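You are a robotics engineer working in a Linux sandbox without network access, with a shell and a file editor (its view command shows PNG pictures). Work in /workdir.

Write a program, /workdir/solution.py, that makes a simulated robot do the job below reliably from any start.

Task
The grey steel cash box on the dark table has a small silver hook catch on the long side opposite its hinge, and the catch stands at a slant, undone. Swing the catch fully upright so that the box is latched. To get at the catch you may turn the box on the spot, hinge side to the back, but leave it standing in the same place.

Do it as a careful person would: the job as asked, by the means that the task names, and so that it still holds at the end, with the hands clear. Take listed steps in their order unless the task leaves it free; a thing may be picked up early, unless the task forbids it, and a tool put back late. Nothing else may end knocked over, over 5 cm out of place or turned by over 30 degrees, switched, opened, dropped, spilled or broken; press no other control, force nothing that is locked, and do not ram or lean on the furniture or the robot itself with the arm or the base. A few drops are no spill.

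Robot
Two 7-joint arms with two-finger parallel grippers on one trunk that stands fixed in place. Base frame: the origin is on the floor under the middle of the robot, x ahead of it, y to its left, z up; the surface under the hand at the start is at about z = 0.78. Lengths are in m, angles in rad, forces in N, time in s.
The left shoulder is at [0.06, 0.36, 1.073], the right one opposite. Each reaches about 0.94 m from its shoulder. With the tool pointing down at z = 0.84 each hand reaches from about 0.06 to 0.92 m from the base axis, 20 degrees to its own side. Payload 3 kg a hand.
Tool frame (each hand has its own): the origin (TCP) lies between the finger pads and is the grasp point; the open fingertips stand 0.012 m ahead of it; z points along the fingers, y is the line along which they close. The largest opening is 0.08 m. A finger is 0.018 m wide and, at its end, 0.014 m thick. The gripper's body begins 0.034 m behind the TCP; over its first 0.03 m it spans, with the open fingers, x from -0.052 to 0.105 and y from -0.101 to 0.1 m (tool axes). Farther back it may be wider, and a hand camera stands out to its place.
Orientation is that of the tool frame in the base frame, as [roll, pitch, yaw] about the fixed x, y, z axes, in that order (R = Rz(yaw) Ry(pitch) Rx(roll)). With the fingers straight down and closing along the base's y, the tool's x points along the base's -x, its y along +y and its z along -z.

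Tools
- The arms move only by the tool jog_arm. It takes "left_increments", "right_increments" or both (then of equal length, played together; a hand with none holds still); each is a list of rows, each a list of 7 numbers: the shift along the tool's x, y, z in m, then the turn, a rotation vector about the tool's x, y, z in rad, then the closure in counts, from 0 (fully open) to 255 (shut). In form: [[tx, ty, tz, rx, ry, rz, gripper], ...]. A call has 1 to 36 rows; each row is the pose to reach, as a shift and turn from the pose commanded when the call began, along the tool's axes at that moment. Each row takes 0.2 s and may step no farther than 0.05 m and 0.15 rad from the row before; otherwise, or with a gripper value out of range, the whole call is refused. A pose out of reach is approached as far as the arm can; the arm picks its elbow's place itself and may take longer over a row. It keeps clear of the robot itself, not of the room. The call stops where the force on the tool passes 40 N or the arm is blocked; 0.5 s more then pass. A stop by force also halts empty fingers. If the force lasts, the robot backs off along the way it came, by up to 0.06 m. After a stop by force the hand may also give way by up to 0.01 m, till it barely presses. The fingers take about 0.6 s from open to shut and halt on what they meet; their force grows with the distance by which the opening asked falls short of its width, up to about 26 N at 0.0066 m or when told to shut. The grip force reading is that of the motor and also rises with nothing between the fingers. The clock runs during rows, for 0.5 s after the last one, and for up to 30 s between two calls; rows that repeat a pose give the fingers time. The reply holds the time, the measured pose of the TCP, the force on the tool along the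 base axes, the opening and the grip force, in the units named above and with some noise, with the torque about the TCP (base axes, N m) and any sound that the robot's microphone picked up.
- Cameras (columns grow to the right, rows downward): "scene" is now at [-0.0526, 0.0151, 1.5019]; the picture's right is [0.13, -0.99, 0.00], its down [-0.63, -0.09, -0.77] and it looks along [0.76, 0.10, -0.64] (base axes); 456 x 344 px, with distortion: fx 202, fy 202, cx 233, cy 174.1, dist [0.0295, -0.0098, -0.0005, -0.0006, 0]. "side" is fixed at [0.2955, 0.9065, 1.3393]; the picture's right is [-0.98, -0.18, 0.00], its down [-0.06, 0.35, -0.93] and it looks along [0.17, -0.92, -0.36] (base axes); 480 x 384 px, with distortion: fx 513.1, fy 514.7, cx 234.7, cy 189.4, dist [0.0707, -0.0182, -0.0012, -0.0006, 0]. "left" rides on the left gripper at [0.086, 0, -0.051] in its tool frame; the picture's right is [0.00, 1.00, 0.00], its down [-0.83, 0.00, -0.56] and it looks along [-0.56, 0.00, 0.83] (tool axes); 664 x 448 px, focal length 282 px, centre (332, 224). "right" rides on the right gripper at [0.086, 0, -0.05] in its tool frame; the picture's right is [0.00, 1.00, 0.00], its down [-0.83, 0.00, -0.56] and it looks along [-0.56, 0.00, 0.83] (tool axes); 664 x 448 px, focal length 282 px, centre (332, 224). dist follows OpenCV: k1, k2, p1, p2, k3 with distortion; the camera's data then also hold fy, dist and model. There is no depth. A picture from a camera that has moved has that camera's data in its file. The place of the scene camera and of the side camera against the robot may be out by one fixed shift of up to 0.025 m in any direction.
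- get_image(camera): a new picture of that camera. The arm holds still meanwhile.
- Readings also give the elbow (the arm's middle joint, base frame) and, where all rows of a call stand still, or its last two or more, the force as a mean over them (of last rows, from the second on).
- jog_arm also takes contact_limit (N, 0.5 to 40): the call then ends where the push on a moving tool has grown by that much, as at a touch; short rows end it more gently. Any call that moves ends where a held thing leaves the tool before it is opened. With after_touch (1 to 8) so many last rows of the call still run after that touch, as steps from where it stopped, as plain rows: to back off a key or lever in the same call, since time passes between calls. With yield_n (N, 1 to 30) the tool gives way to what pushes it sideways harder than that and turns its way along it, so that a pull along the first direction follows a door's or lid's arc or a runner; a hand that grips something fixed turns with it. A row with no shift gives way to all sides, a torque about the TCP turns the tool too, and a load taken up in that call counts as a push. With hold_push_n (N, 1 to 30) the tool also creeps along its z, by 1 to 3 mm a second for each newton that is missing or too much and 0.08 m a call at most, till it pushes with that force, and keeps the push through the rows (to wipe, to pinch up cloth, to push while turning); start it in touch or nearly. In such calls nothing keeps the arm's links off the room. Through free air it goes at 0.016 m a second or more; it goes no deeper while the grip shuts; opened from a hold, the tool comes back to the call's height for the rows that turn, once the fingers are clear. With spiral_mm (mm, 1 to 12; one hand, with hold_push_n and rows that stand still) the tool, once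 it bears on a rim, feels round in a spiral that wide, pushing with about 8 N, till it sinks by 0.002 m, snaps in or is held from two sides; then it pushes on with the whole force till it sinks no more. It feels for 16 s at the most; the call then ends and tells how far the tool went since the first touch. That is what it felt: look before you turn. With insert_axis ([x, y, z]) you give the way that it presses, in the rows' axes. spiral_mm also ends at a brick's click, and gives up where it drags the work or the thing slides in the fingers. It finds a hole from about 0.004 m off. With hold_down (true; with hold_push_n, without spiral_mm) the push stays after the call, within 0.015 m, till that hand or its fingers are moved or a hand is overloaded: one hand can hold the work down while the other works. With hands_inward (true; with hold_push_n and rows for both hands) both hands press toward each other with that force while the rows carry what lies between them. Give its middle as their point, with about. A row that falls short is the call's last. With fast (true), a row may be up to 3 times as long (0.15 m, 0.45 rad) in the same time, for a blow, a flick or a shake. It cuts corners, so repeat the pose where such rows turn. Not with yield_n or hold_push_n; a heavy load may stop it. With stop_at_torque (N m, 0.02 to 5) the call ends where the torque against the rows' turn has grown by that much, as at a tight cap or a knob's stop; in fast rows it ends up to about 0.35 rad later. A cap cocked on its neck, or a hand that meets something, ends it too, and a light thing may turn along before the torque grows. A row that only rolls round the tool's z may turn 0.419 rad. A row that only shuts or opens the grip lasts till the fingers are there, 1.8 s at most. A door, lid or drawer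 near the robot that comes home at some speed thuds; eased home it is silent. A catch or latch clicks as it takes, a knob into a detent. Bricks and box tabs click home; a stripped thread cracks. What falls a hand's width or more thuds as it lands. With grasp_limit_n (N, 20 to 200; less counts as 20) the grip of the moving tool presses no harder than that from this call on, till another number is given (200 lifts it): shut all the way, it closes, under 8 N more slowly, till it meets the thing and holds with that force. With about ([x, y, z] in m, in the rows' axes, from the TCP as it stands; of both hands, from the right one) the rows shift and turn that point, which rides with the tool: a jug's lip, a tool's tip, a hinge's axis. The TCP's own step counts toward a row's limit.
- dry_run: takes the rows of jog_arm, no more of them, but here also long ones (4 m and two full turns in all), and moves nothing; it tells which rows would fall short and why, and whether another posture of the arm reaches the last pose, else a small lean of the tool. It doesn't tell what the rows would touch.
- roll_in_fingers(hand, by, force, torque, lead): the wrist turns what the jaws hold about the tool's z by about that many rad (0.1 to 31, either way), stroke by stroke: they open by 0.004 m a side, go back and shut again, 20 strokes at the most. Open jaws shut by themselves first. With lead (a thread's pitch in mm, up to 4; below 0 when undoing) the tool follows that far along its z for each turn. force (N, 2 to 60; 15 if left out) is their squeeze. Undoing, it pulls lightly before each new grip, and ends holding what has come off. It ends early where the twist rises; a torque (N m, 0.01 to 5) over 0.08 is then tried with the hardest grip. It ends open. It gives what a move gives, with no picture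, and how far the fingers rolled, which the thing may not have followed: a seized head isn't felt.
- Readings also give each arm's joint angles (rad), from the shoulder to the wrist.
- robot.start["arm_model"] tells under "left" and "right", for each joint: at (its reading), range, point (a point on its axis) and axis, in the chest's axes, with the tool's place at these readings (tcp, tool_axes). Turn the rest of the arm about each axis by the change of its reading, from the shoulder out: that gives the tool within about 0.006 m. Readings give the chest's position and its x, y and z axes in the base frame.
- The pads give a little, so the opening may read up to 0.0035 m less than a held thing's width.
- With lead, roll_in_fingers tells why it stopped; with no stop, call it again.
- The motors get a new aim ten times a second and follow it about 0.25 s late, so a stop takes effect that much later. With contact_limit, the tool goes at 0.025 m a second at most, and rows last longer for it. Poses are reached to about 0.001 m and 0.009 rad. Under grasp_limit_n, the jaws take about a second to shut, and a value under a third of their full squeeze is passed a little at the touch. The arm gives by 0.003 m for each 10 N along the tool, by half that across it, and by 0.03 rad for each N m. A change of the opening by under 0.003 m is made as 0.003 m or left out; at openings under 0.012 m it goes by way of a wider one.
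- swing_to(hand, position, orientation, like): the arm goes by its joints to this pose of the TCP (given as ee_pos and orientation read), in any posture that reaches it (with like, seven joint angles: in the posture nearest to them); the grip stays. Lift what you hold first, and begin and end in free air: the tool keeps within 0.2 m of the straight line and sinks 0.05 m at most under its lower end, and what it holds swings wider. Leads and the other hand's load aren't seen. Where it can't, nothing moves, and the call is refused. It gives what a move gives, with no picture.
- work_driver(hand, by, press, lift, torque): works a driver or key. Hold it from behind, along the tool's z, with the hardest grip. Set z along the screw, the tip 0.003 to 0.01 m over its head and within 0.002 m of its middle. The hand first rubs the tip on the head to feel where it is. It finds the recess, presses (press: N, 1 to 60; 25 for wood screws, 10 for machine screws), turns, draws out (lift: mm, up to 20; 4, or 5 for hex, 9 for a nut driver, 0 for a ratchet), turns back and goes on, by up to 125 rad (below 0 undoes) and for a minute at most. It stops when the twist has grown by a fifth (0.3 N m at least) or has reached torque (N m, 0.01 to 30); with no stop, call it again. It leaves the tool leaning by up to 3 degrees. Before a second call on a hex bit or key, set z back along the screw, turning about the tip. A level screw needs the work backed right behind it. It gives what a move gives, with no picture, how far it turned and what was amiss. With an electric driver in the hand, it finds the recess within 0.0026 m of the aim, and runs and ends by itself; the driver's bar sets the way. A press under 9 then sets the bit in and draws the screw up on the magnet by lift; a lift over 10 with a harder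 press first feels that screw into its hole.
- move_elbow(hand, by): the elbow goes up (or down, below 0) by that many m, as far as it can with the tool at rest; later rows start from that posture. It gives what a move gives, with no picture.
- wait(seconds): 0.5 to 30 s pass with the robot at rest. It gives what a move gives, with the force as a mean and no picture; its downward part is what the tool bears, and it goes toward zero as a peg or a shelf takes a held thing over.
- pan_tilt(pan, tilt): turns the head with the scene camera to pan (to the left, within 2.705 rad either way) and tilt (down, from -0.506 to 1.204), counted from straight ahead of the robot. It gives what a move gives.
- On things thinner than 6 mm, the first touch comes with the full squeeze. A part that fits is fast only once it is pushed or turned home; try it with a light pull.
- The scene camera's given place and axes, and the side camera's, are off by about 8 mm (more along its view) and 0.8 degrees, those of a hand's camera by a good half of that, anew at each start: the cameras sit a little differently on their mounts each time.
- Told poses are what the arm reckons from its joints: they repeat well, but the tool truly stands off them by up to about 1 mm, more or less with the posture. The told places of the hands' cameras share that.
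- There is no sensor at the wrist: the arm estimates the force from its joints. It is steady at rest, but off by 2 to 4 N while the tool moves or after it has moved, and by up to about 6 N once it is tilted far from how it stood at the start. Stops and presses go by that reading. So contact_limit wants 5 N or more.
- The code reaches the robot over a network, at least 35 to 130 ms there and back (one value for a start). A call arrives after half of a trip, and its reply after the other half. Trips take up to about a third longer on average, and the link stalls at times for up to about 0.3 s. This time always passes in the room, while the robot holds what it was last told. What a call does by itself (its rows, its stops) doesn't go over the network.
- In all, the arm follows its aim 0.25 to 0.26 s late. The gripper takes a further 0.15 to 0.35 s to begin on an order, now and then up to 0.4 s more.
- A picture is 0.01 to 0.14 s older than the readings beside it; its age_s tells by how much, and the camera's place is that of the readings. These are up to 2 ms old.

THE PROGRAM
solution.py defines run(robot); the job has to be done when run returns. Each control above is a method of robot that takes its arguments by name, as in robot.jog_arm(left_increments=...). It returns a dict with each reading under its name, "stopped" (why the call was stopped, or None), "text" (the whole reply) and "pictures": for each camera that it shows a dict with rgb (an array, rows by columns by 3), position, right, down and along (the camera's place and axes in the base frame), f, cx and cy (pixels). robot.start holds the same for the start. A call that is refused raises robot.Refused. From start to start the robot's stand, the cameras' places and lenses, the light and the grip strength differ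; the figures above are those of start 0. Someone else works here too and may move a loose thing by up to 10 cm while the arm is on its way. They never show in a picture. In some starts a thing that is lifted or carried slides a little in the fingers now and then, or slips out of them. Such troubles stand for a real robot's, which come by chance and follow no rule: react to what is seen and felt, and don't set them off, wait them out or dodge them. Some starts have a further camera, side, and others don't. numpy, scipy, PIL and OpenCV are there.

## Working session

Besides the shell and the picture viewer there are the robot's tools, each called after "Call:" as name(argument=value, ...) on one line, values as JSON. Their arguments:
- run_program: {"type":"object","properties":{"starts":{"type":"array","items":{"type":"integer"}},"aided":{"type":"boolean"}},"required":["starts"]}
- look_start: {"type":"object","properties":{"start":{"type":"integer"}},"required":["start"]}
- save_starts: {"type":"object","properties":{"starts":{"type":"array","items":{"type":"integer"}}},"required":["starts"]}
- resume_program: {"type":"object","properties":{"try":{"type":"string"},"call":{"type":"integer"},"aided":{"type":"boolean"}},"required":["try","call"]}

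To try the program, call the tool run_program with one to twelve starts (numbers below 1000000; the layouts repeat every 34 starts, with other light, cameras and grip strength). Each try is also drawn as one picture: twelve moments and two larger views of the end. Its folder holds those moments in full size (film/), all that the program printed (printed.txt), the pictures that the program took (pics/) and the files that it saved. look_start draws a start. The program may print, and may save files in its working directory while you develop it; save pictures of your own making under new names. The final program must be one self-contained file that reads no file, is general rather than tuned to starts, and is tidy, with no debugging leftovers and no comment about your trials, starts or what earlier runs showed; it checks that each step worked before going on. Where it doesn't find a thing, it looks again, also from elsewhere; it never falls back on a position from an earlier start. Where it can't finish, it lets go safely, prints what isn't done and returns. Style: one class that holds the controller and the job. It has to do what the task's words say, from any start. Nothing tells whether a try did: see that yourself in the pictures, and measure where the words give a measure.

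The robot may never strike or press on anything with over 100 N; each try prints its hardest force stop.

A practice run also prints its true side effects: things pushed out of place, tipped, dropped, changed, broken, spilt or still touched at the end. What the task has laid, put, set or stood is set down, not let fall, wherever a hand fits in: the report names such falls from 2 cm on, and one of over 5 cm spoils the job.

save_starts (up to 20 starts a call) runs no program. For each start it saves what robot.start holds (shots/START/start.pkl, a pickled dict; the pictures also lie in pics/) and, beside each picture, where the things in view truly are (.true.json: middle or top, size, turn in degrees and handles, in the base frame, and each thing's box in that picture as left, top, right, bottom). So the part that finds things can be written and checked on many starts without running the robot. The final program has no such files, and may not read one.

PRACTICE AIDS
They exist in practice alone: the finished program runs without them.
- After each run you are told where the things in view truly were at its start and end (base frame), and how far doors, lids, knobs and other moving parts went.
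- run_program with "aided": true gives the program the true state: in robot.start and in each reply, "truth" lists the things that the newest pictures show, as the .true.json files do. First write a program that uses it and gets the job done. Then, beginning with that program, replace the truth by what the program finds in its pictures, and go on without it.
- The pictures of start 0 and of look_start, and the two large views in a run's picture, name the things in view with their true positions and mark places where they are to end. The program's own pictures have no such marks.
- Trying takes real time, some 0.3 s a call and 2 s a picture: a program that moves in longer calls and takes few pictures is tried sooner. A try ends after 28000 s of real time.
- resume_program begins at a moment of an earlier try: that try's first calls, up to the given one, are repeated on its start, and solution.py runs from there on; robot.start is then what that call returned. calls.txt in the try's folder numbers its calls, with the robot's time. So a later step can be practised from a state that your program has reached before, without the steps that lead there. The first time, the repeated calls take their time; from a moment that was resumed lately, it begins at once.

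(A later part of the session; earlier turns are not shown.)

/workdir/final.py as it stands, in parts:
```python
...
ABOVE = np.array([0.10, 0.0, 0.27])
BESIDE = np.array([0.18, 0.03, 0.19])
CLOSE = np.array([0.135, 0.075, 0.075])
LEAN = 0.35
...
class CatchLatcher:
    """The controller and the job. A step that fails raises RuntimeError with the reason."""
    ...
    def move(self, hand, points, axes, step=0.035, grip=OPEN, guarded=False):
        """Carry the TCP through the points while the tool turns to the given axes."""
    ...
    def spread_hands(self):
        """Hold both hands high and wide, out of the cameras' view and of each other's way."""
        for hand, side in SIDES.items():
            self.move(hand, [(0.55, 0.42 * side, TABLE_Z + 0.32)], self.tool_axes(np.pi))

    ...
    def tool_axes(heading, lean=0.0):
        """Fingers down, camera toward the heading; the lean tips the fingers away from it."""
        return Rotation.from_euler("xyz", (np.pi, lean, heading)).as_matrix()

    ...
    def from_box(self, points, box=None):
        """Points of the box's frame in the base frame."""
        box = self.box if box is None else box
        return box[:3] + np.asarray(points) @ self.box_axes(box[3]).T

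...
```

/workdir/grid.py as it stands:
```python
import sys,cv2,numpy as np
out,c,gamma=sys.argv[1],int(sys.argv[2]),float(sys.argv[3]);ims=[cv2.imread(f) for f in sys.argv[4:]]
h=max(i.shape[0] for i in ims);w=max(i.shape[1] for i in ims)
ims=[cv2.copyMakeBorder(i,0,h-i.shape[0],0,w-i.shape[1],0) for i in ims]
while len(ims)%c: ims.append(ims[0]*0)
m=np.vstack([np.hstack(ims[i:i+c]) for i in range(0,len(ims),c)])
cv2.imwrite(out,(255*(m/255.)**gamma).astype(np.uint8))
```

Call:
run_program(starts=[26,27,28,30,31,32], aided=true)

```text
start 26: the program ran to its end; ended at 55 s after 27 calls; force stops 0; side effects: cash box was pushed out of place; picture: runs/009_start26/film.png
truly, at the start (base frame, m): cash box catch middle [0.488, -0.012, 0.821], turned to 42.0 degrees (shut 0.0, open 80.0); storage box left latch middle [0.769, -0.336, 0.926], turned to -0.0 degrees (shut 0.0, open 120.0); cash box lid middle [0.6, -0.049, 0.861], turned to -0.0 degrees (shut 0.0, open 105.0); cash box middle [0.6, -0.05, 0.806], turned -150.0 degrees; storage box middle [0.78, -0.481, 0.855], turned -86.0 degrees; puzzle cube top layer middle [0.653, -0.552, 0.828], turned to 0.0 degrees (shut 0.0, open 360.0); puzzle cube middle layer middle [0.653, -0.552, 0.808], turned to 0.0 degrees (shut 0.0, open 360.0); puzzle cube middle [0.653, -0.552, 0.789], turned -69.0 degrees; storage box right latch middle [0.791, -0.629, 0.927], turned to 11.0 degrees (shut 0.0, open 120.0)
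truly, at the end (base frame, m): cash box catch middle [0.442, 0.085, 0.827], turned to 0.0 degrees (shut 0.0, open 80.0); cash box lid middle [0.547, 0.043, 0.861], turned to -0.0 degrees (shut 0.0, open 105.0); storage box left latch middle [0.769, -0.336, 0.926], turned to -0.0 degrees (shut 0.0, open 120.0); cash box middle [0.547, 0.042, 0.806], turned -150.0 degrees; puzzle cube top layer middle [0.653, -0.552, 0.828], turned to 0.0 degrees (shut 0.0, open 360.0); puzzle cube middle layer middle [0.653, -0.552, 0.808], turned to 0.0 degrees (shut 0.0, open 360.0); storage box middle [0.78, -0.481, 0.855], turned -86.0 degrees; puzzle cube middle [0.653, -0.552, 0.789], turned -69.0 degrees; storage box right latch middle [0.791, -0.629, 0.927], turned to 11.0 degrees (shut 0.0, open 120.0); hand fan rotor middle [0.666, -0.623, 0.795], turned to 0.0 degrees (shut 0.0, open 360.0); hand fan middle [0.664, -0.659, 0.802], turned -93.0 degrees; hand fan button middle [0.662, -0.701, 0.814], slid to -0.0 (shut 0.0, open 0.001)
truly, parts that move: cash box catch turns from 0 (shut) to 80 (open) degrees: 42 at the start, -0 to 42 on the way, 0 at the end; storage box left latch turns from 0 (shut) to 120 (open) degrees: -0 at the start, -0 to -0 on the way, -0 at the end; cash box lid turns from 0 (shut) to 105 (open) degrees: -0 at the start, -0 to -0 on the way, -0 at the end; puzzle cube top layer turns from 0 (shut) to 360 (open) degrees: 0 at the start, 0 to 0 on the way, 0 at the end; puzzle cube middle layer turns from 0 (shut) to 360 (open) degrees: 0 at the start, 0 to 0 on the way, 0 at the end; storage box right latch turns from 0 (shut) to 120 (open) degrees: 11 at the start, 11 to 11 on the way, 11 at the end; hand fan rotor turns from 0 (shut) to 360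 (open) degrees: 0 at the start, 0 to 0 on the way, 0 at the end; hand fan button slides from 0 (shut) to 1 (open) mm: -0 at the start, -0 to -0 on the way, -0 at the end
CASE ('shove', ((-0.12, 0), (0.0, 0)))
The catch stands upright; the box is latched.
scene[[0.54, 0.03]] | survey left | left[[0.55, 0.04]] | sh1.00 | sh1.00 | sh1.00 | hook 0.52 42.0d -1.2 1.5 | hook 0.66 42.0d -0.9 0.3 | sweep | hook 0.67 41.5d 1.2 0.0 | hook 0.63 0.5d -1.2 0.3 | hook 0.52 -0.5d 0.0 1.2

start 27: the program ran to its end; ended at 57 s after 27 calls; force stops 0; side effects: cash box was pushed out of place; picture: runs/009_start27/film.png
truly, at the start (base frame, m): cash box catch middle [0.438, -0.012, 0.821], turned to 42.0 degrees (shut 0.0, open 80.0); storage box left latch middle [0.719, -0.336, 0.926], turned to -0.0 degrees (shut 0.0, open 120.0); cash box lid middle [0.55, -0.049, 0.861], turned to -0.0 degrees (shut 0.0, open 105.0); cash box middle [0.55, -0.05, 0.806], turned -150.0 degrees; storage box middle [0.73, -0.481, 0.855], turned -86.0 degrees; puzzle cube top layer middle [0.603, -0.552, 0.828], turned to 0.0 degrees (shut 0.0, open 360.0); puzzle cube middle layer middle [0.603, -0.552, 0.808], turned to 0.0 degrees (shut 0.0, open 360.0); puzzle cube middle [0.603, -0.552, 0.789], turned -69.0 degrees; hand fan rotor middle [0.617, -0.622, 0.795], turned to 0.0 degrees (shut 0.0, open 360.0)
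truly, at the end (base frame, m): cash box catch middle [0.373, -0.042, 0.827], turned to 0.0 degrees (shut 0.0, open 80.0); storage box left latch middle [0.719, -0.336, 0.926], turned to -0.0 degrees (shut 0.0, open 120.0); cash box lid middle [0.476, -0.088, 0.861], turned to -0.0 degrees (shut 0.0, open 105.0); puzzle cube top layer middle [0.603, -0.552, 0.828], turned to 0.0 degrees (shut 0.0, open 360.0); storage box middle [0.73, -0.481, 0.855], turned -86.0 degrees; cash box middle [0.476, -0.089, 0.806], turned -152.0 degrees; puzzle cube middle layer middle [0.603, -0.552, 0.808], turned to 0.0 degrees (shut 0.0, open 360.0); storage box right latch middle [0.741, -0.629, 0.927], turned to 11.0 degrees (shut 0.0, open 120.0); puzzle cube middle [0.603, -0.552, 0.789], turned -69.0 degrees; hand fan rotor middle [0.617, -0.622, 0.795], turned to 0.0 degrees (shut 0.0, open 360.0); hand fan middle [0.615, -0.659, 0.802], turned -93.0 degrees; hand fan button middle [0.612, -0.7, 0.814], slid to -0.0 (shut 0.0, open 0.001); eraser middle [0.655, -0.714, 0.786], turned -102.0 degrees
truly, parts that move: cash box catch turns from 0 (shut) to 80 (open) degrees: 42 at the start, -0 to 42 on the way, 0 at the end; storage box left latch turns from 0 (shut) to 120 (open) degrees: -0 at the start, -0 to -0 on the way, -0 at the end; cash box lid turns from 0 (shut) to 105 (open) degrees: -0 at the start, -0 to -0 on the way, -0 at the end; puzzle cube top layer turns from 0 (shut) to 360 (open) degrees: 0 at the start, 0 to 0 on the way, 0 at the end; puzzle cube middle layer turns from 0 (shut) to 360 (open) degrees: 0 at the start, 0 to 0 on the way, 0 at the end; hand fan rotor turns from 0 (shut) to 360 (open) degrees: 0 at the start, 0 to 0 on the way, 0 at the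 end; storage box right latch turns from 0 (shut) to 120 (open) degrees: 11 at the start, 11 to 11 on the way, 11 at the end; hand fan button slides from 0 (shut) to 1 (open) mm: -0 at the start, -0 to -0 on the way, -0 at the end
CASE ('shove', ((0, -0.16), (0, -0.06)))
The catch stands upright; the box is latched.
scene[[0.48, -0.09]] | survey left | left[[0.48, -0.09]] | sh0.90 | sh0.91 | sh1.00 | hook 0.51 43.0d -1.2 1.5 | hook 0.65 42.0d -0.6 0.6 | sweep | hook 0.64 41.5d 1.2 0.3 | hook 0.60 -1.0d 0.0 0.6 | hook 0.36 -1.0d 0.9 1.2

start 28: the program ran to its end; ended at 56 s after 27 calls; force stops 0; side effects: cash box was pushed out of place; picture: runs/009_start28/film.png
truly, at the start (base frame, m): cash box catch middle [0.488, -0.012, 0.821], turned to 42.0 degrees (shut 0.0, open 80.0); cash box lid middle [0.6, -0.049, 0.861], turned to -0.0 degrees (shut 0.0, open 105.0); storage box left latch middle [0.769, -0.336, 0.926], turned to -0.0 degrees (shut 0.0, open 120.0); cash box middle [0.6, -0.05, 0.806], turned -150.0 degrees; puzzle cube top layer middle [0.653, -0.552, 0.828], turned to 0.0 degrees (shut 0.0, open 360.0); puzzle cube middle layer middle [0.653, -0.552, 0.808], turned to 0.0 degrees (shut 0.0, open 360.0); storage box middle [0.78, -0.481, 0.855], turned -86.0 degrees; puzzle cube middle [0.653, -0.552, 0.789], turned -69.0 degrees; charging stand middle [0.85, 0.5, 0.826], turned -90.0 degrees; hand fan rotor middle [0.666, -0.623, 0.795], turned to 0.0 degrees (shut 0.0, open 360.0)
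truly, at the end (base frame, m): cash box catch middle [0.59, 0.045, 0.827], turned to 0.0 degrees (shut 0.0, open 80.0); cash box lid middle [0.692, -0.002, 0.861], turned to -0.0 degrees (shut 0.0, open 105.0); storage box left latch middle [0.769, -0.336, 0.926], turned to -0.0 degrees (shut 0.0, open 120.0); cash box middle [0.692, -0.002, 0.806], turned -153.0 degrees; puzzle cube top layer middle [0.653, -0.552, 0.828], turned to 0.0 degrees (shut 0.0, open 360.0); puzzle cube middle layer middle [0.653, -0.552, 0.808], turned to 0.0 degrees (shut 0.0, open 360.0); storage box middle [0.78, -0.481, 0.855], turned -86.0 degrees; puzzle cube middle [0.653, -0.552, 0.789], turned -69.0 degrees; storage box right latch middle [0.791, -0.629, 0.927], turned to 11.0 degrees (shut 0.0, open 120.0); hand fan rotor middle [0.666, -0.623, 0.795], turned to 0.0 degrees (shut 0.0, open 360.0); hand fan middle [0.664, -0.659, 0.802], turned -93.0 degrees; hand fan button middle [0.662, -0.701, 0.814], slid to -0.0 (shut 0.0, open 0.001)
truly, parts that move: cash box catch turns from 0 (shut) to 80 (open) degrees: 42 at the start, -0 to 42 on the way, 0 at the end; cash box lid turns from 0 (shut) to 105 (open) degrees: -0 at the start, -0 to -0 on the way, -0 at the end; storage box left latch turns from 0 (shut) to 120 (open) degrees: -0 at the start, -0 to -0 on the way, -0 at the end; puzzle cube top layer turns from 0 (shut) to 360 (open) degrees: 0 at the start, 0 to 0 on the way, 0 at the end; puzzle cube middle layer turns from 0 (shut) to 360 (open) degrees: 0 at the start, 0 to 0 on the way, 0 at the end; hand fan rotor turns from 0 (shut) to 360 (open) degrees: 0 at the start, 0 to 0 on the way, 0 at the end; storage box right latch turns from 0 (shut) to 120 (open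) degrees: 11 at the start, 11 to 11 on the way, 11 at the end; hand fan button slides from 0 (shut) to 1 (open) mm: -0 at the start, -0 to -0 on the way, -0 at the end
CASE ('shove', ((0, 0.16), (0, 0.04)))
The catch stands upright; the box is latched.
scene[[0.68, -0.0]] | survey left | left[[0.69, -0.0]] | sh1.00 | sh1.00 | sh1.00 | hook 0.49 41.5d -1.8 0.6 | hook 0.51 41.0d -0.9 0.0 | sweep | hook 0.61 42.0d 0.3 -0.9 | hook 0.61 -1.0d -0.6 0.0 | hook 0.51 -0.5d -0.3 1.2

start 30: the program ran to its end; ended at 59 s after 27 calls; force stops 0; side effects: cash box was pushed out of place; picture: runs/009_start30/film.png
truly, at the start (base frame, m): cash box catch middle [0.488, -0.012, 0.821], turned to 42.0 degrees (shut 0.0, open 80.0); cash box lid middle [0.6, -0.049, 0.861], turned to -0.0 degrees (shut 0.0, open 105.0); storage box left latch middle [0.769, -0.336, 0.926], turned to -0.0 degrees (shut 0.0, open 120.0); cash box middle [0.6, -0.05, 0.806], turned -150.0 degrees; charging stand middle [0.85, 0.5, 0.826], turned -90.0 degrees; storage box middle [0.78, -0.481, 0.855], turned -86.0 degrees; puzzle cube top layer middle [0.653, -0.552, 0.828], turned to 0.0 degrees (shut 0.0, open 360.0); puzzle cube middle layer middle [0.653, -0.552, 0.808], turned to 0.0 degrees (shut 0.0, open 360.0); puzzle cube middle [0.653, -0.552, 0.789], turned -69.0 degrees
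truly, at the end (base frame, m): cash box catch middle [0.535, -0.048, 0.827], turned to 0.0 degrees (shut 0.0, open 80.0); cash box lid middle [0.616, -0.127, 0.861], turned to -0.0 degrees (shut 0.0, open 105.0); storage box left latch middle [0.769, -0.336, 0.926], turned to -0.0 degrees (shut 0.0, open 120.0); cash box middle [0.616, -0.128, 0.806], turned -172.0 degrees; puzzle cube top layer middle [0.653, -0.552, 0.828], turned to 0.0 degrees (shut 0.0, open 360.0); puzzle cube middle layer middle [0.653, -0.552, 0.808], turned to 0.0 degrees (shut 0.0, open 360.0); storage box middle [0.78, -0.481, 0.855], turned -86.0 degrees; puzzle cube middle [0.653, -0.552, 0.789], turned -69.0 degrees; storage box right latch middle [0.791, -0.629, 0.927], turned to 11.0 degrees (shut 0.0, open 120.0); hand fan rotor middle [0.666, -0.623, 0.795], turned to 0.0 degrees (shut 0.0, open 360.0); hand fan middle [0.664, -0.659, 0.802], turned -93.0 degrees; hand fan button middle [0.662, -0.701, 0.814], slid to -0.0 (shut 0.0, open 0.001)
truly, parts that move: cash box catch turns from 0 (shut) to 80 (open) degrees: 42 at the start, -0 to 42 on the way, 0 at the end; cash box lid turns from 0 (shut) to 105 (open) degrees: -0 at the start, -0 to -0 on the way, -0 at the end; storage box left latch turns from 0 (shut) to 120 (open) degrees: -0 at the start, -0 to -0 on the way, -0 at the end; puzzle cube top layer turns from 0 (shut) to 360 (open) degrees: 0 at the start, 0 to 0 on the way, 0 at the end; puzzle cube middle layer turns from 0 (shut) to 360 (open) degrees: 0 at the start, 0 to 0 on the way, 0 at the end; storage box right latch turns from 0 (shut) to 120 (open) degrees: 11 at the start, 11 to 11 on the way, 11 at the end; hand fan rotor turns from 0 (shut) to 360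 (open) degrees: 0 at the start, 0 to 0 on the way, 0 at the end; hand fan button slides from 0 (shut) to 1 (open) mm: -0 at the start, -0 to -0 on the way, -0 at the end
CASE ('shove', ((0.12, -0.07), (0.0, -0.07)))
The catch stands upright; the box is latched.
scene[[0.59, -0.13]] | survey left | left[[0.62, -0.12]] | sh0.98 | sh0.98 | sh0.99 | hook 0.51 42.0d -0.9 1.8 | hook 0.54 41.5d -0.6 0.6 | sweep | hook 0.68 41.5d 0.9 0.0 | hook 0.64 -1.0d -0.9 0.3 | hook 0.49 0.0d -0.9 1.2

start 31: the program crashed; ended at 8 s after 3 calls; force stops 0; side effects: none; picture: runs/009_start31/film.png
truly, at the start (base frame, m): cash box catch middle [0.488, -0.012, 0.821], turned to 42.0 degrees (shut 0.0, open 80.0); cash box lid middle [0.6, -0.049, 0.861], turned to -0.0 degrees (shut 0.0, open 105.0); storage box left latch middle [0.769, -0.336, 0.926], turned to -0.0 degrees (shut 0.0, open 120.0); cash box middle [0.6, -0.05, 0.806], turned -150.0 degrees; charging stand middle [0.85, 0.5, 0.826], turned -90.0 degrees; puzzle cube top layer middle [0.653, -0.552, 0.828], turned to 0.0 degrees (shut 0.0, open 360.0); puzzle cube middle layer middle [0.653, -0.552, 0.808], turned to 0.0 degrees (shut 0.0, open 360.0); puzzle cube middle [0.653, -0.552, 0.789], turned -69.0 degrees; storage box middle [0.78, -0.481, 0.855], turned -86.0 degrees
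truly, at the end (base frame, m): cash box catch middle [0.488, -0.012, 0.821], turned to 42.0 degrees (shut 0.0, open 80.0); cash box lid middle [0.6, -0.049, 0.861], turned to -0.0 degrees (shut 0.0, open 105.0); cash box middle [0.6, -0.05, 0.806], turned -150.0 degrees; storage box left latch middle [0.769, -0.336, 0.926], turned to -0.0 degrees (shut 0.0, open 120.0); puzzle cube top layer middle [0.653, -0.552, 0.828], turned to 0.0 degrees (shut 0.0, open 360.0); puzzle cube middle layer middle [0.653, -0.552, 0.808], turned to 0.0 degrees (shut 0.0, open 360.0); storage box middle [0.78, -0.481, 0.855], turned -86.0 degrees; puzzle cube middle [0.653, -0.552, 0.789], turned -69.0 degrees; storage box right latch middle [0.791, -0.629, 0.927], turned to 11.0 degrees (shut 0.0, open 120.0); hand fan rotor middle [0.667, -0.622, 0.795], turned to 0.0 degrees (shut 0.0, open 360.0); hand fan middle [0.665, -0.659, 0.802], turned -93.0 degrees; hand fan button middle [0.662, -0.7, 0.814], slid to -0.0 (shut 0.0, open 0.001)
truly, parts that move: cash box catch turns from 0 (shut) to 80 (open) degrees: 42 at the start, 42 to 42 on the way, 42 at the end; cash box lid turns from 0 (shut) to 105 (open) degrees: -0 at the start, -0 to -0 on the way, -0 at the end; storage box left latch turns from 0 (shut) to 120 (open) degrees: -0 at the start, -0 to -0 on the way, -0 at the end; puzzle cube top layer turns from 0 (shut) to 360 (open) degrees: 0 at the start, 0 to 0 on the way, 0 at the end; puzzle cube middle layer turns from 0 (shut) to 360 (open) degrees: 0 at the start, 0 to 0 on the way, 0 at the end; storage box right latch turns from 0 (shut) to 120 (open) degrees: 11 at the start, 11 to 11 on the way, 11 at the end; hand fan rotor turns from 0 (shut) to 360 (open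) degrees: 0 at the start, 0 to 0 on the way, 0 at the end; hand fan button slides from 0 (shut) to 1 (open) mm: -0 at the start, -0 to -0 on the way, -0 at the end
CASE ('shove', ((-0.12, -0.08), (-0.03, -0.08)))
Traceback (most recent call last):
  File "solution.py", line 526, in run
    c.move(hand, [c.from_box(p)], R, step=st, grip=SHUT)
    ~~~~~~^^^^^^^^^^^^^^^^^^^^^^^^^^^^^^^^^^^^^^^^^^^^^^
  File "solution.py", line 212, in move
    self.jog(hand, poses[first:first + MAX_ROWS], grip, guarded)
    ~~~~~~~~^^^^^^^^^^^^^^^^^^^^^^^^^^^^^^^^^^^^^^^^^^^^^^^^^^^^
  File "solution.py", line 226, in jog
    raise RuntimeError(f"the {hand} hand fell short ({stopped or 'out of reach'})")
RuntimeError: the left hand fell short (out of reach)

start 32: the program ran to its end; ended at 54 s after 27 calls; force stops 0; side effects: cash box was pushed out of place; picture: runs/009_start32/film.png
truly, at the start (base frame, m): cash box catch middle [0.488, -0.012, 0.821], turned to 42.0 degrees (shut 0.0, open 80.0); storage box left latch middle [0.769, -0.336, 0.926], turned to -0.0 degrees (shut 0.0, open 120.0); storage box middle [0.78, -0.481, 0.855], turned -86.0 degrees; cash box lid middle [0.6, -0.049, 0.861], turned to -0.0 degrees (shut 0.0, open 105.0); puzzle cube top layer middle [0.653, -0.552, 0.828], turned to 0.0 degrees (shut 0.0, open 360.0); puzzle cube middle layer middle [0.653, -0.552, 0.808], turned to 0.0 degrees (shut 0.0, open 360.0); puzzle cube middle [0.653, -0.552, 0.789], turned -69.0 degrees; cash box middle [0.6, -0.05, 0.806], turned -150.0 degrees; storage box right latch middle [0.791, -0.629, 0.927], turned to 11.0 degrees (shut 0.0, open 120.0); hand fan rotor middle [0.666, -0.623, 0.795], turned to 0.0 degrees (shut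 0.0, open 360.0); hand fan middle [0.664, -0.659, 0.802], turned -93.0 degrees
truly, at the end (base frame, m): cash box catch middle [0.506, 0.087, 0.827], turned to 0.0 degrees (shut 0.0, open 80.0); cash box lid middle [0.591, 0.013, 0.861], turned to -0.0 degrees (shut 0.0, open 105.0); storage box left latch middle [0.769, -0.336, 0.926], turned to -0.0 degrees (shut 0.0, open 120.0); cash box middle [0.591, 0.012, 0.806], turned -169.0 degrees; puzzle cube top layer middle [0.653, -0.552, 0.828], turned to 0.0 degrees (shut 0.0, open 360.0); puzzle cube middle layer middle [0.653, -0.552, 0.808], turned to 0.0 degrees (shut 0.0, open 360.0); storage box middle [0.78, -0.481, 0.855], turned -86.0 degrees; puzzle cube middle [0.653, -0.552, 0.789], turned -69.0 degrees; storage box right latch middle [0.791, -0.629, 0.927], turned to 11.0 degrees (shut 0.0, open 120.0); hand fan rotor middle [0.666, -0.623, 0.795], turned to 0.0 degrees (shut 0.0, open 360.0); hand fan middle [0.664, -0.659, 0.802], turned -93.0 degrees; hand fan button middle [0.662, -0.701, 0.814], slid to -0.0 (shut 0.0, open 0.001)
truly, parts that move: cash box catch turns from 0 (shut) to 80 (open) degrees: 42 at the start, -0 to 42 on the way, 0 at the end; storage box left latch turns from 0 (shut) to 120 (open) degrees: -0 at the start, -0 to -0 on the way, -0 at the end; cash box lid turns from 0 (shut) to 105 (open) degrees: -0 at the start, -0 to -0 on the way, -0 at the end; puzzle cube top layer turns from 0 (shut) to 360 (open) degrees: 0 at the start, 0 to 0 on the way, 0 at the end; puzzle cube middle layer turns from 0 (shut) to 360 (open) degrees: 0 at the start, 0 to 0 on the way, 0 at the end; storage box right latch turns from 0 (shut) to 120 (open) degrees: 11 at the start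, 11 to 11 on the way, 11 at the end; hand fan rotor turns from 0 (shut) to 360 (open) degrees: 0 at the start, 0 to 0 on the way, 0 at the end; hand fan button slides from 0 (shut) to 1 (open) mm: -0 at the start, -0 to -0 on the way, -0 at the end
CASE ('shove', ((-0.12, 0.08), (-0.02, 0.08)))
The catch stands upright; the box is latched.
scene[[0.61, 0.01]] | survey left | left[[0.59, 0.01]] | sh1.00 | sh1.00 | sh1.00 | hook 0.39 40.5d -0.3 1.5 | hook 0.44 42.0d -0.9 0.6 | sweep | hook 0.55 41.5d 0.9 -0.3 | hook 0.54 0.0d -0.9 0.3 | hook 0.44 2.0d -1.2 2.1
```

```bash
cd /workdir && cat final.py > solution.py && cat >> solution.py <<'E'


def run(robot):
    c = CatchLatcher(robot); c.spread_hands(); c.hand = 'left'
    for x, y, h in ((.7,-.1,120),(.67,-.17,120),(.6,-.2,120),(.7,-.1,150),(.67,-.17,140),(.74,-.14,120),(.7,-.21,120),(.45,-.05,120),(.45,-.05,150),(.55,.05,90)):
        c.box = np.array([x, y, .78, np.radians(h)])
        try:
            c.move('left', [c.from_box(ABOVE)], c.tool_axes(c.box[3]))
            p, R = c.aims['left']
            rows = [((c.from_box(q) - p) @ R).tolist() + Rotation.from_matrix(R.T @ c.tool_axes(c.box[3], LEAN)).as_rotvec().tolist() + [0] for q in (BESIDE, CLOSE, (.11,.12,.06), (.1,.085,.07))]
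            print(x, y, h, 'ok', robot.dry_run(left_increments=rows)['text'][:130])
        except RuntimeError as e: print(x, y, h, e, np.round(c.aims['left'][0] - c.from_box(ABOVE), 3))
        c.spread_hands()
E
```

```text
(no output)
```

Call:
run_program(starts=[36], aided=true)

```text
start 36: the program ran to its end; ended at 90 s after 42 calls; force stops 0; side effects: none; picture: runs/010_start36/film.png
truly, at the start (base frame, m): cash box catch middle [0.488, -0.012, 0.821], turned to 42.0 degrees (shut 0.0, open 80.0); cash box lid middle [0.6, -0.049, 0.861], turned to -0.0 degrees (shut 0.0, open 105.0); cash box middle [0.6, -0.05, 0.806], turned -150.0 degrees; storage box left latch middle [0.769, -0.336, 0.926], turned to -0.0 degrees (shut 0.0, open 120.0); storage box middle [0.78, -0.481, 0.855], turned -86.0 degrees; puzzle cube top layer middle [0.653, -0.552, 0.828], turned to 0.0 degrees (shut 0.0, open 360.0); puzzle cube middle layer middle [0.653, -0.552, 0.808], turned to 0.0 degrees (shut 0.0, open 360.0); puzzle cube middle [0.653, -0.552, 0.789], turned -69.0 degrees
truly, at the end (base frame, m): cash box catch middle [0.488, -0.012, 0.821], turned to 42.0 degrees (shut 0.0, open 80.0); storage box left latch middle [0.769, -0.336, 0.926], turned to -0.0 degrees (shut 0.0, open 120.0); puzzle cube top layer middle [0.653, -0.552, 0.828], turned to 0.0 degrees (shut 0.0, open 360.0); puzzle cube middle layer middle [0.653, -0.552, 0.808], turned to 0.0 degrees (shut 0.0, open 360.0); storage box middle [0.78, -0.481, 0.855], turned -86.0 degrees; puzzle cube middle [0.653, -0.552, 0.789], turned -69.0 degrees; storage box right latch middle [0.791, -0.629, 0.927], turned to 11.0 degrees (shut 0.0, open 120.0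); hand fan rotor middle [0.666, -0.623, 0.795], turned to 0.0 degrees (shut 0.0, open 360.0); hand fan middle [0.664, -0.659, 0.802], turned -93.0 degrees; hand fan button middle [0.662, -0.701, 0.814], slid to -0.0 (shut 0.0, open 0.001); charging stand middle [0.85, 0.5, 0.826], turned -90.0 degrees; cash box lid middle [0.6, -0.049, 0.861], turned to -0.0 degrees (shut 0.0, open 105.0)
truly, parts that move: cash box catch turns from 0 (shut) to 80 (open) degrees: 42 at the start, 42 to 42 on the way, 42 at the end; cash box lid turns from 0 (shut) to 105 (open) degrees: -0 at the start, -0 to -0 on the way, -0 at the end; storage box left latch turns from 0 (shut) to 120 (open) degrees: -0 at the start, -0 to -0 on the way, -0 at the end; puzzle cube top layer turns from 0 (shut) to 360 (open) degrees: 0 at the start, 0 to 0 on the way, 0 at the end; puzzle cube middle layer turns from 0 (shut) to 360 (open) degrees: 0 at the start, 0 to 0 on the way, 0 at the end; storage box right latch turns from 0 (shut) to 120 (open) degrees: 11 at the start, 11 to 11 on the way, 11 at the end; hand fan rotor turns from 0 (shut) to 360 (open) degrees: 0 at the start, 0 to 0 on the way, 0 at the end; hand fan button slides from 0 (shut) to 1 (open) mm: -0 at the start, -0 to -0 on the way, -0 at the end
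0.7 -0.1 120 ok every row is in reach
0.67 -0.17 120 ok every row is in reach
0.6 -0.2 120 ok every row is in reach
0.7 -0.1 150 ok every row is in reach
0.67 -0.17 140 ok every row is in reach
0.74 -0.14 120 ok every row is in reach
0.7 -0.21 120 ok every row is in reach
0.45 -0.05 120 ok every row is in reach
0.45 -0.05 150 ok every row is in reach
0.55 0.05 90 ok every row is in reach
```

```bash
cd /workdir && python3 grid.py v/g.png 3 0.7 $(for s in 27 30; do ls runs/009_start$s/pics/*left.png | sed -n '2p;3p;6p'; done)
```

```text
(no output)
```

View /workdir/v/g.png

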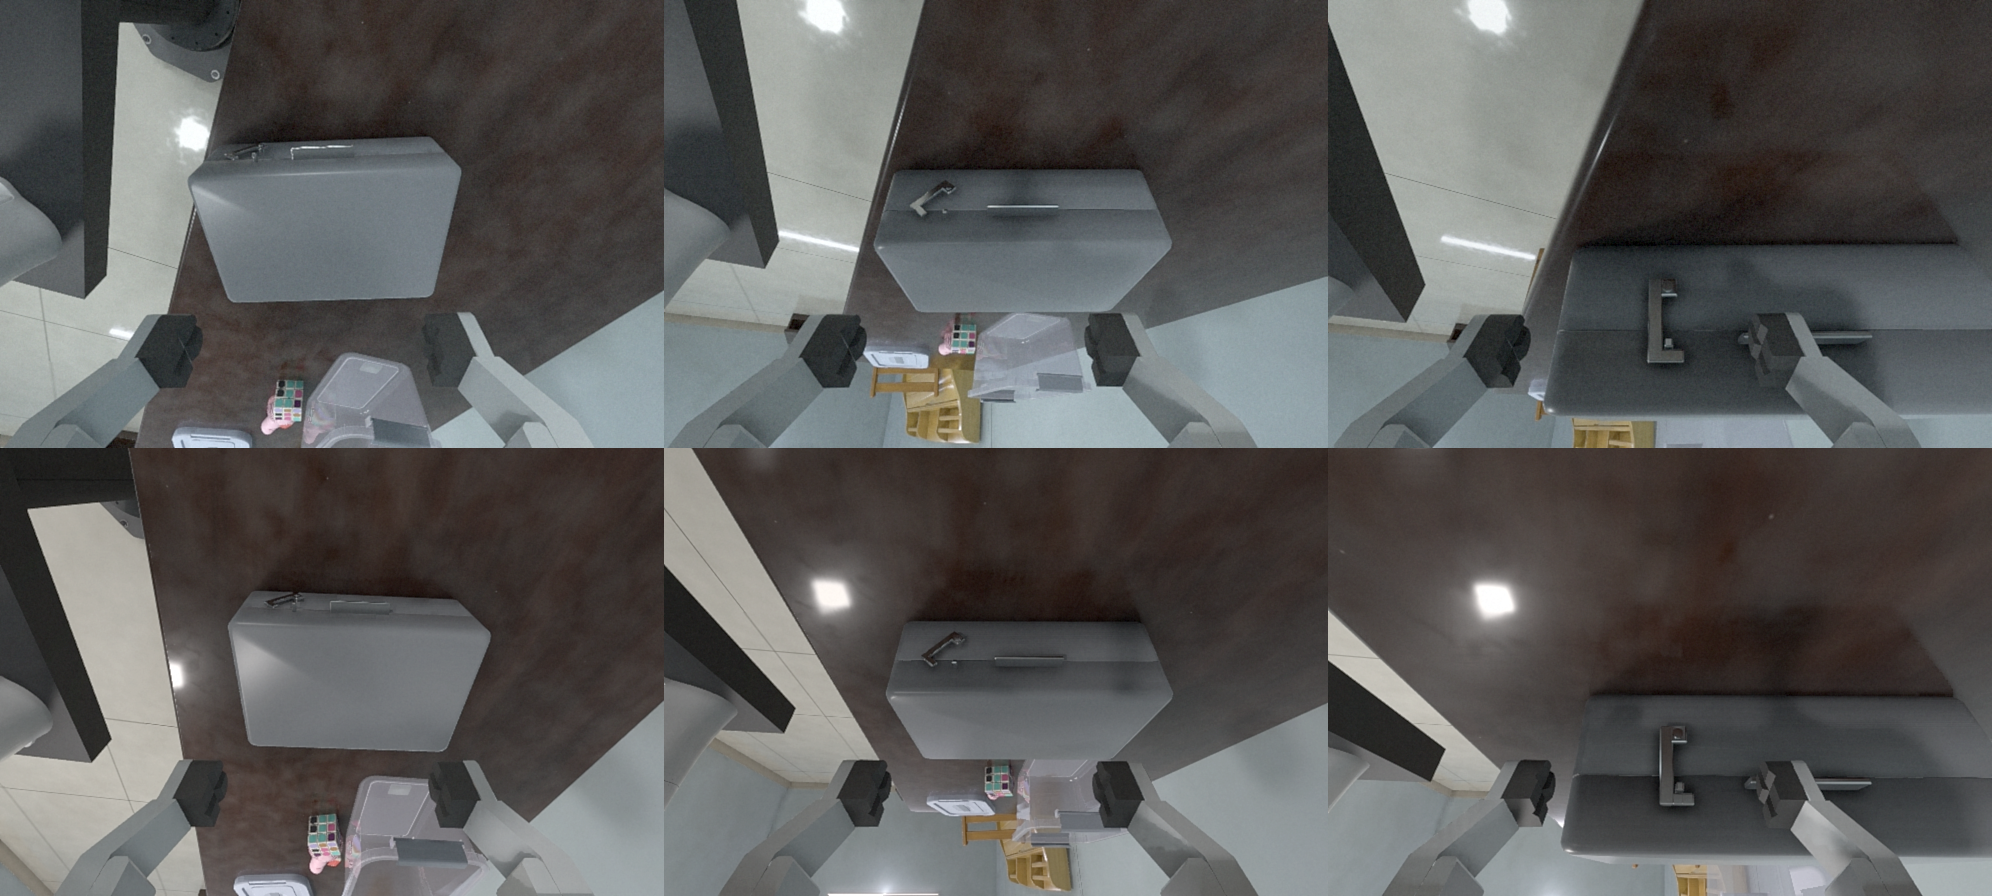

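```bash
cd /workdir && cp final.py solution.py && awk 'length>100' solution.py; python3 -m pyflakes solution.py 2>&1 | head -3; grep -nE "open\(|pickle|truth|imread|imwrite|^class " solution.py; wc -l solution.py; sed -n 46,185p solution.py
```

```text
python3.13: No module named pyflakes
51:class CatchLatcher:
484 solution.py

# The least scores at which a match in a picture is believed.
FOOTPRINT_SCORE, PAD_SCORE, OUTLINE_SHARE, HOOK_SCORE = 0.33, 0.5, 0.6, 0.2


class CatchLatcher:
    """The controller and the job. A step that fails raises RuntimeError with the reason."""

    def __init__(self, robot):
        self.robot = robot
        self.readings = robot.start
        self.aims = {hand: self.measured_pose(hand) for hand in SIDES}
        self.seats = {camera: np.zeros(6) for camera in ("scene", *SIDES)}
        self.hand = None
        self.box = None
        self.views = []
        self.overshoot = 0.003

    # ---- The job ----

    def run(self):
        """Latch the catch, starting over from a clear position when a step fails."""
        for _ in range(6):
            try:
                self.spread_hands()
                self.find_catch()
                self.latch()
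                self.confirm()
            except (RuntimeError, self.robot.Refused) as trouble:
                print(f"Backing off: {trouble}.")
            else:
                print("The catch stands upright; the box is latched.")
                return
            finally:
                self.withdraw()
        print("Not done: the catch was not seen to stand upright.")

    def find_catch(self):
        """Inspect the long sides of whatever looks like the box, till one bears the catch."""
        for sighting in self.sightings():
            self.box = sighting
            if self.box[:2] @ self.box_axes(self.box[3])[:2, 0] > 0:
                self.box[3] += np.pi
            for _ in ("near side", "far side"):
                self.hand = "left" if self.from_box((0.3, 0, 0))[1] > 0 else "right"
                is_box = self.survey()
                if is_box and self.inspect_side():
                    return
                self.withdraw()
                self.spread_hands()
                if not is_box:
                    break
                self.box[3] += np.pi
        raise RuntimeError("no cash box with a catch is in sight")

    def sightings(self):
        """Yield likely poses of the box, looking from a new place whenever they run out."""
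        table = ((0.6, 0.0), 0.6)
        yield from self.find_footprints(self.look("scene"), *table)
        for pan in (0.0, 0.5, -0.5):
            self.robot.pan_tilt(pan=pan, tilt=0.8)
            yield from self.find_footprints(self.look("scene"), *table)
        for hand, side in SIDES.items():
            self.move(hand, [(0.45, 0.12 * side, TABLE_Z + 0.38)], self.tool_axes(np.pi))
            view = self.look(hand)
            self.spread_hands()
            yield from self.find_footprints(view, *table)

    def survey(self):
        """Centre the hand over the box and measure its outline. Tell whether it is the box."""
        for _ in range(3):
            expected = self.box
            self.move(self.hand, [self.from_box(ABOVE)], self.tool_axes(expected[3]))
            view = self.look(self.hand)
            self.views = [view]
            self.calibrate_seat(view)
            found = self.find_footprints(view, expected[:2], 0.35)
            if not found:
                return False
            self.box = found[0]
            self.box[3] += np.pi * round((expected[3] - self.box[3]) / np.pi)
            shift = self.box - expected
            if np.hypot(*shift[:2]) < 0.04 and abs(shift[3]) < 0.2:
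                self.fit_box((14, 8, 4, 3))
                return self.outline_share(view) > OUTLINE_SHARE
        return False

    def inspect_side(self):
        """Refine the box's pose from beside it. Tell whether this side bears the catch."""
        self.move(self.hand, [self.from_box(BESIDE)], self.tool_axes(self.box[3], LEAN))
        view = self.look(self.hand)
        self.views.append(view)
        self.fit_box((6, 4, 3))
        if min(self.outline_share(each) for each in self.views) < OUTLINE_SHARE:
            raise RuntimeError("the box is no longer where it was seen")
        return self.match_hook(view)[0] > HOOK_SCORE

    def latch(self):
        """Sweep the hook upright if it leans, and check it from close by."""
        slant = self.slant_from_close()
        if slant > UPRIGHT:
            self.sweep(slant)
            slant = self.slant_from_close()
        if slant > UPRIGHT:
            self.overshoot += 0.001
            raise RuntimeError(f"the catch still leans by {np.degrees(slant):.0f} degrees")

    def slant_from_close(self):
        """Read the hook's slant from close by, and follow any slight slide of the box."""
        self.move(self.hand, [self.from_box(CLOSE)], self.tool_axes(self.box[3], LEAN),
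                  step=0.02, guarded=True)
        slant, slide = self.read_hook()
        self.box[:3] = self.from_box((0, slide, 0))
        return slant

    def sweep(self, slant):
        """Set the shut fingertips behind the hook's outer corner and follow its arc."""
        axes = self.tool_axes(self.box[3], LEAN)

        def behind(angle, slack=0.0, gap=0.002):
            _, y, z = self.hook_points(HOOK[0], angle)
            return self.from_box((FACE_X + gap, y + slack, z - 0.006)) - axes @ FINGERTIP

        def go(points, step):
            self.move(self.hand, points, axes, step=step, grip=SHUT, guarded=True)

        go([behind(slant, slack=0.01, gap=0.02)], 0.008)
        if abs(self.read_hook()[1]) > 0.003:
            raise RuntimeError("the box moved while the hand came near")
        go([behind(slant, slack=0.006)], 0.004)
        go([behind(angle) for angle in np.linspace(slant, 0.0, 2 + int(slant / 0.07))], 0.003)
        go([behind(0.0, slack=-self.overshoot)], 0.001)
        go([behind(0.0, slack=0.006), behind(0.0, slack=0.008, gap=0.03)], 0.004)

    def confirm(self):
        """With the hand well clear, see that the hook has stayed upright."""
        self.move(self.hand, [self.from_box(BESIDE)], self.tool_axes(self.box[3], LEAN))
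        score, slant, _, _ = self.match_hook(self.look(self.hand))
        if score < HOOK_SCORE or slant > 3 * UPRIGHT:
            raise RuntimeError("the catch was not seen to stay upright")
```

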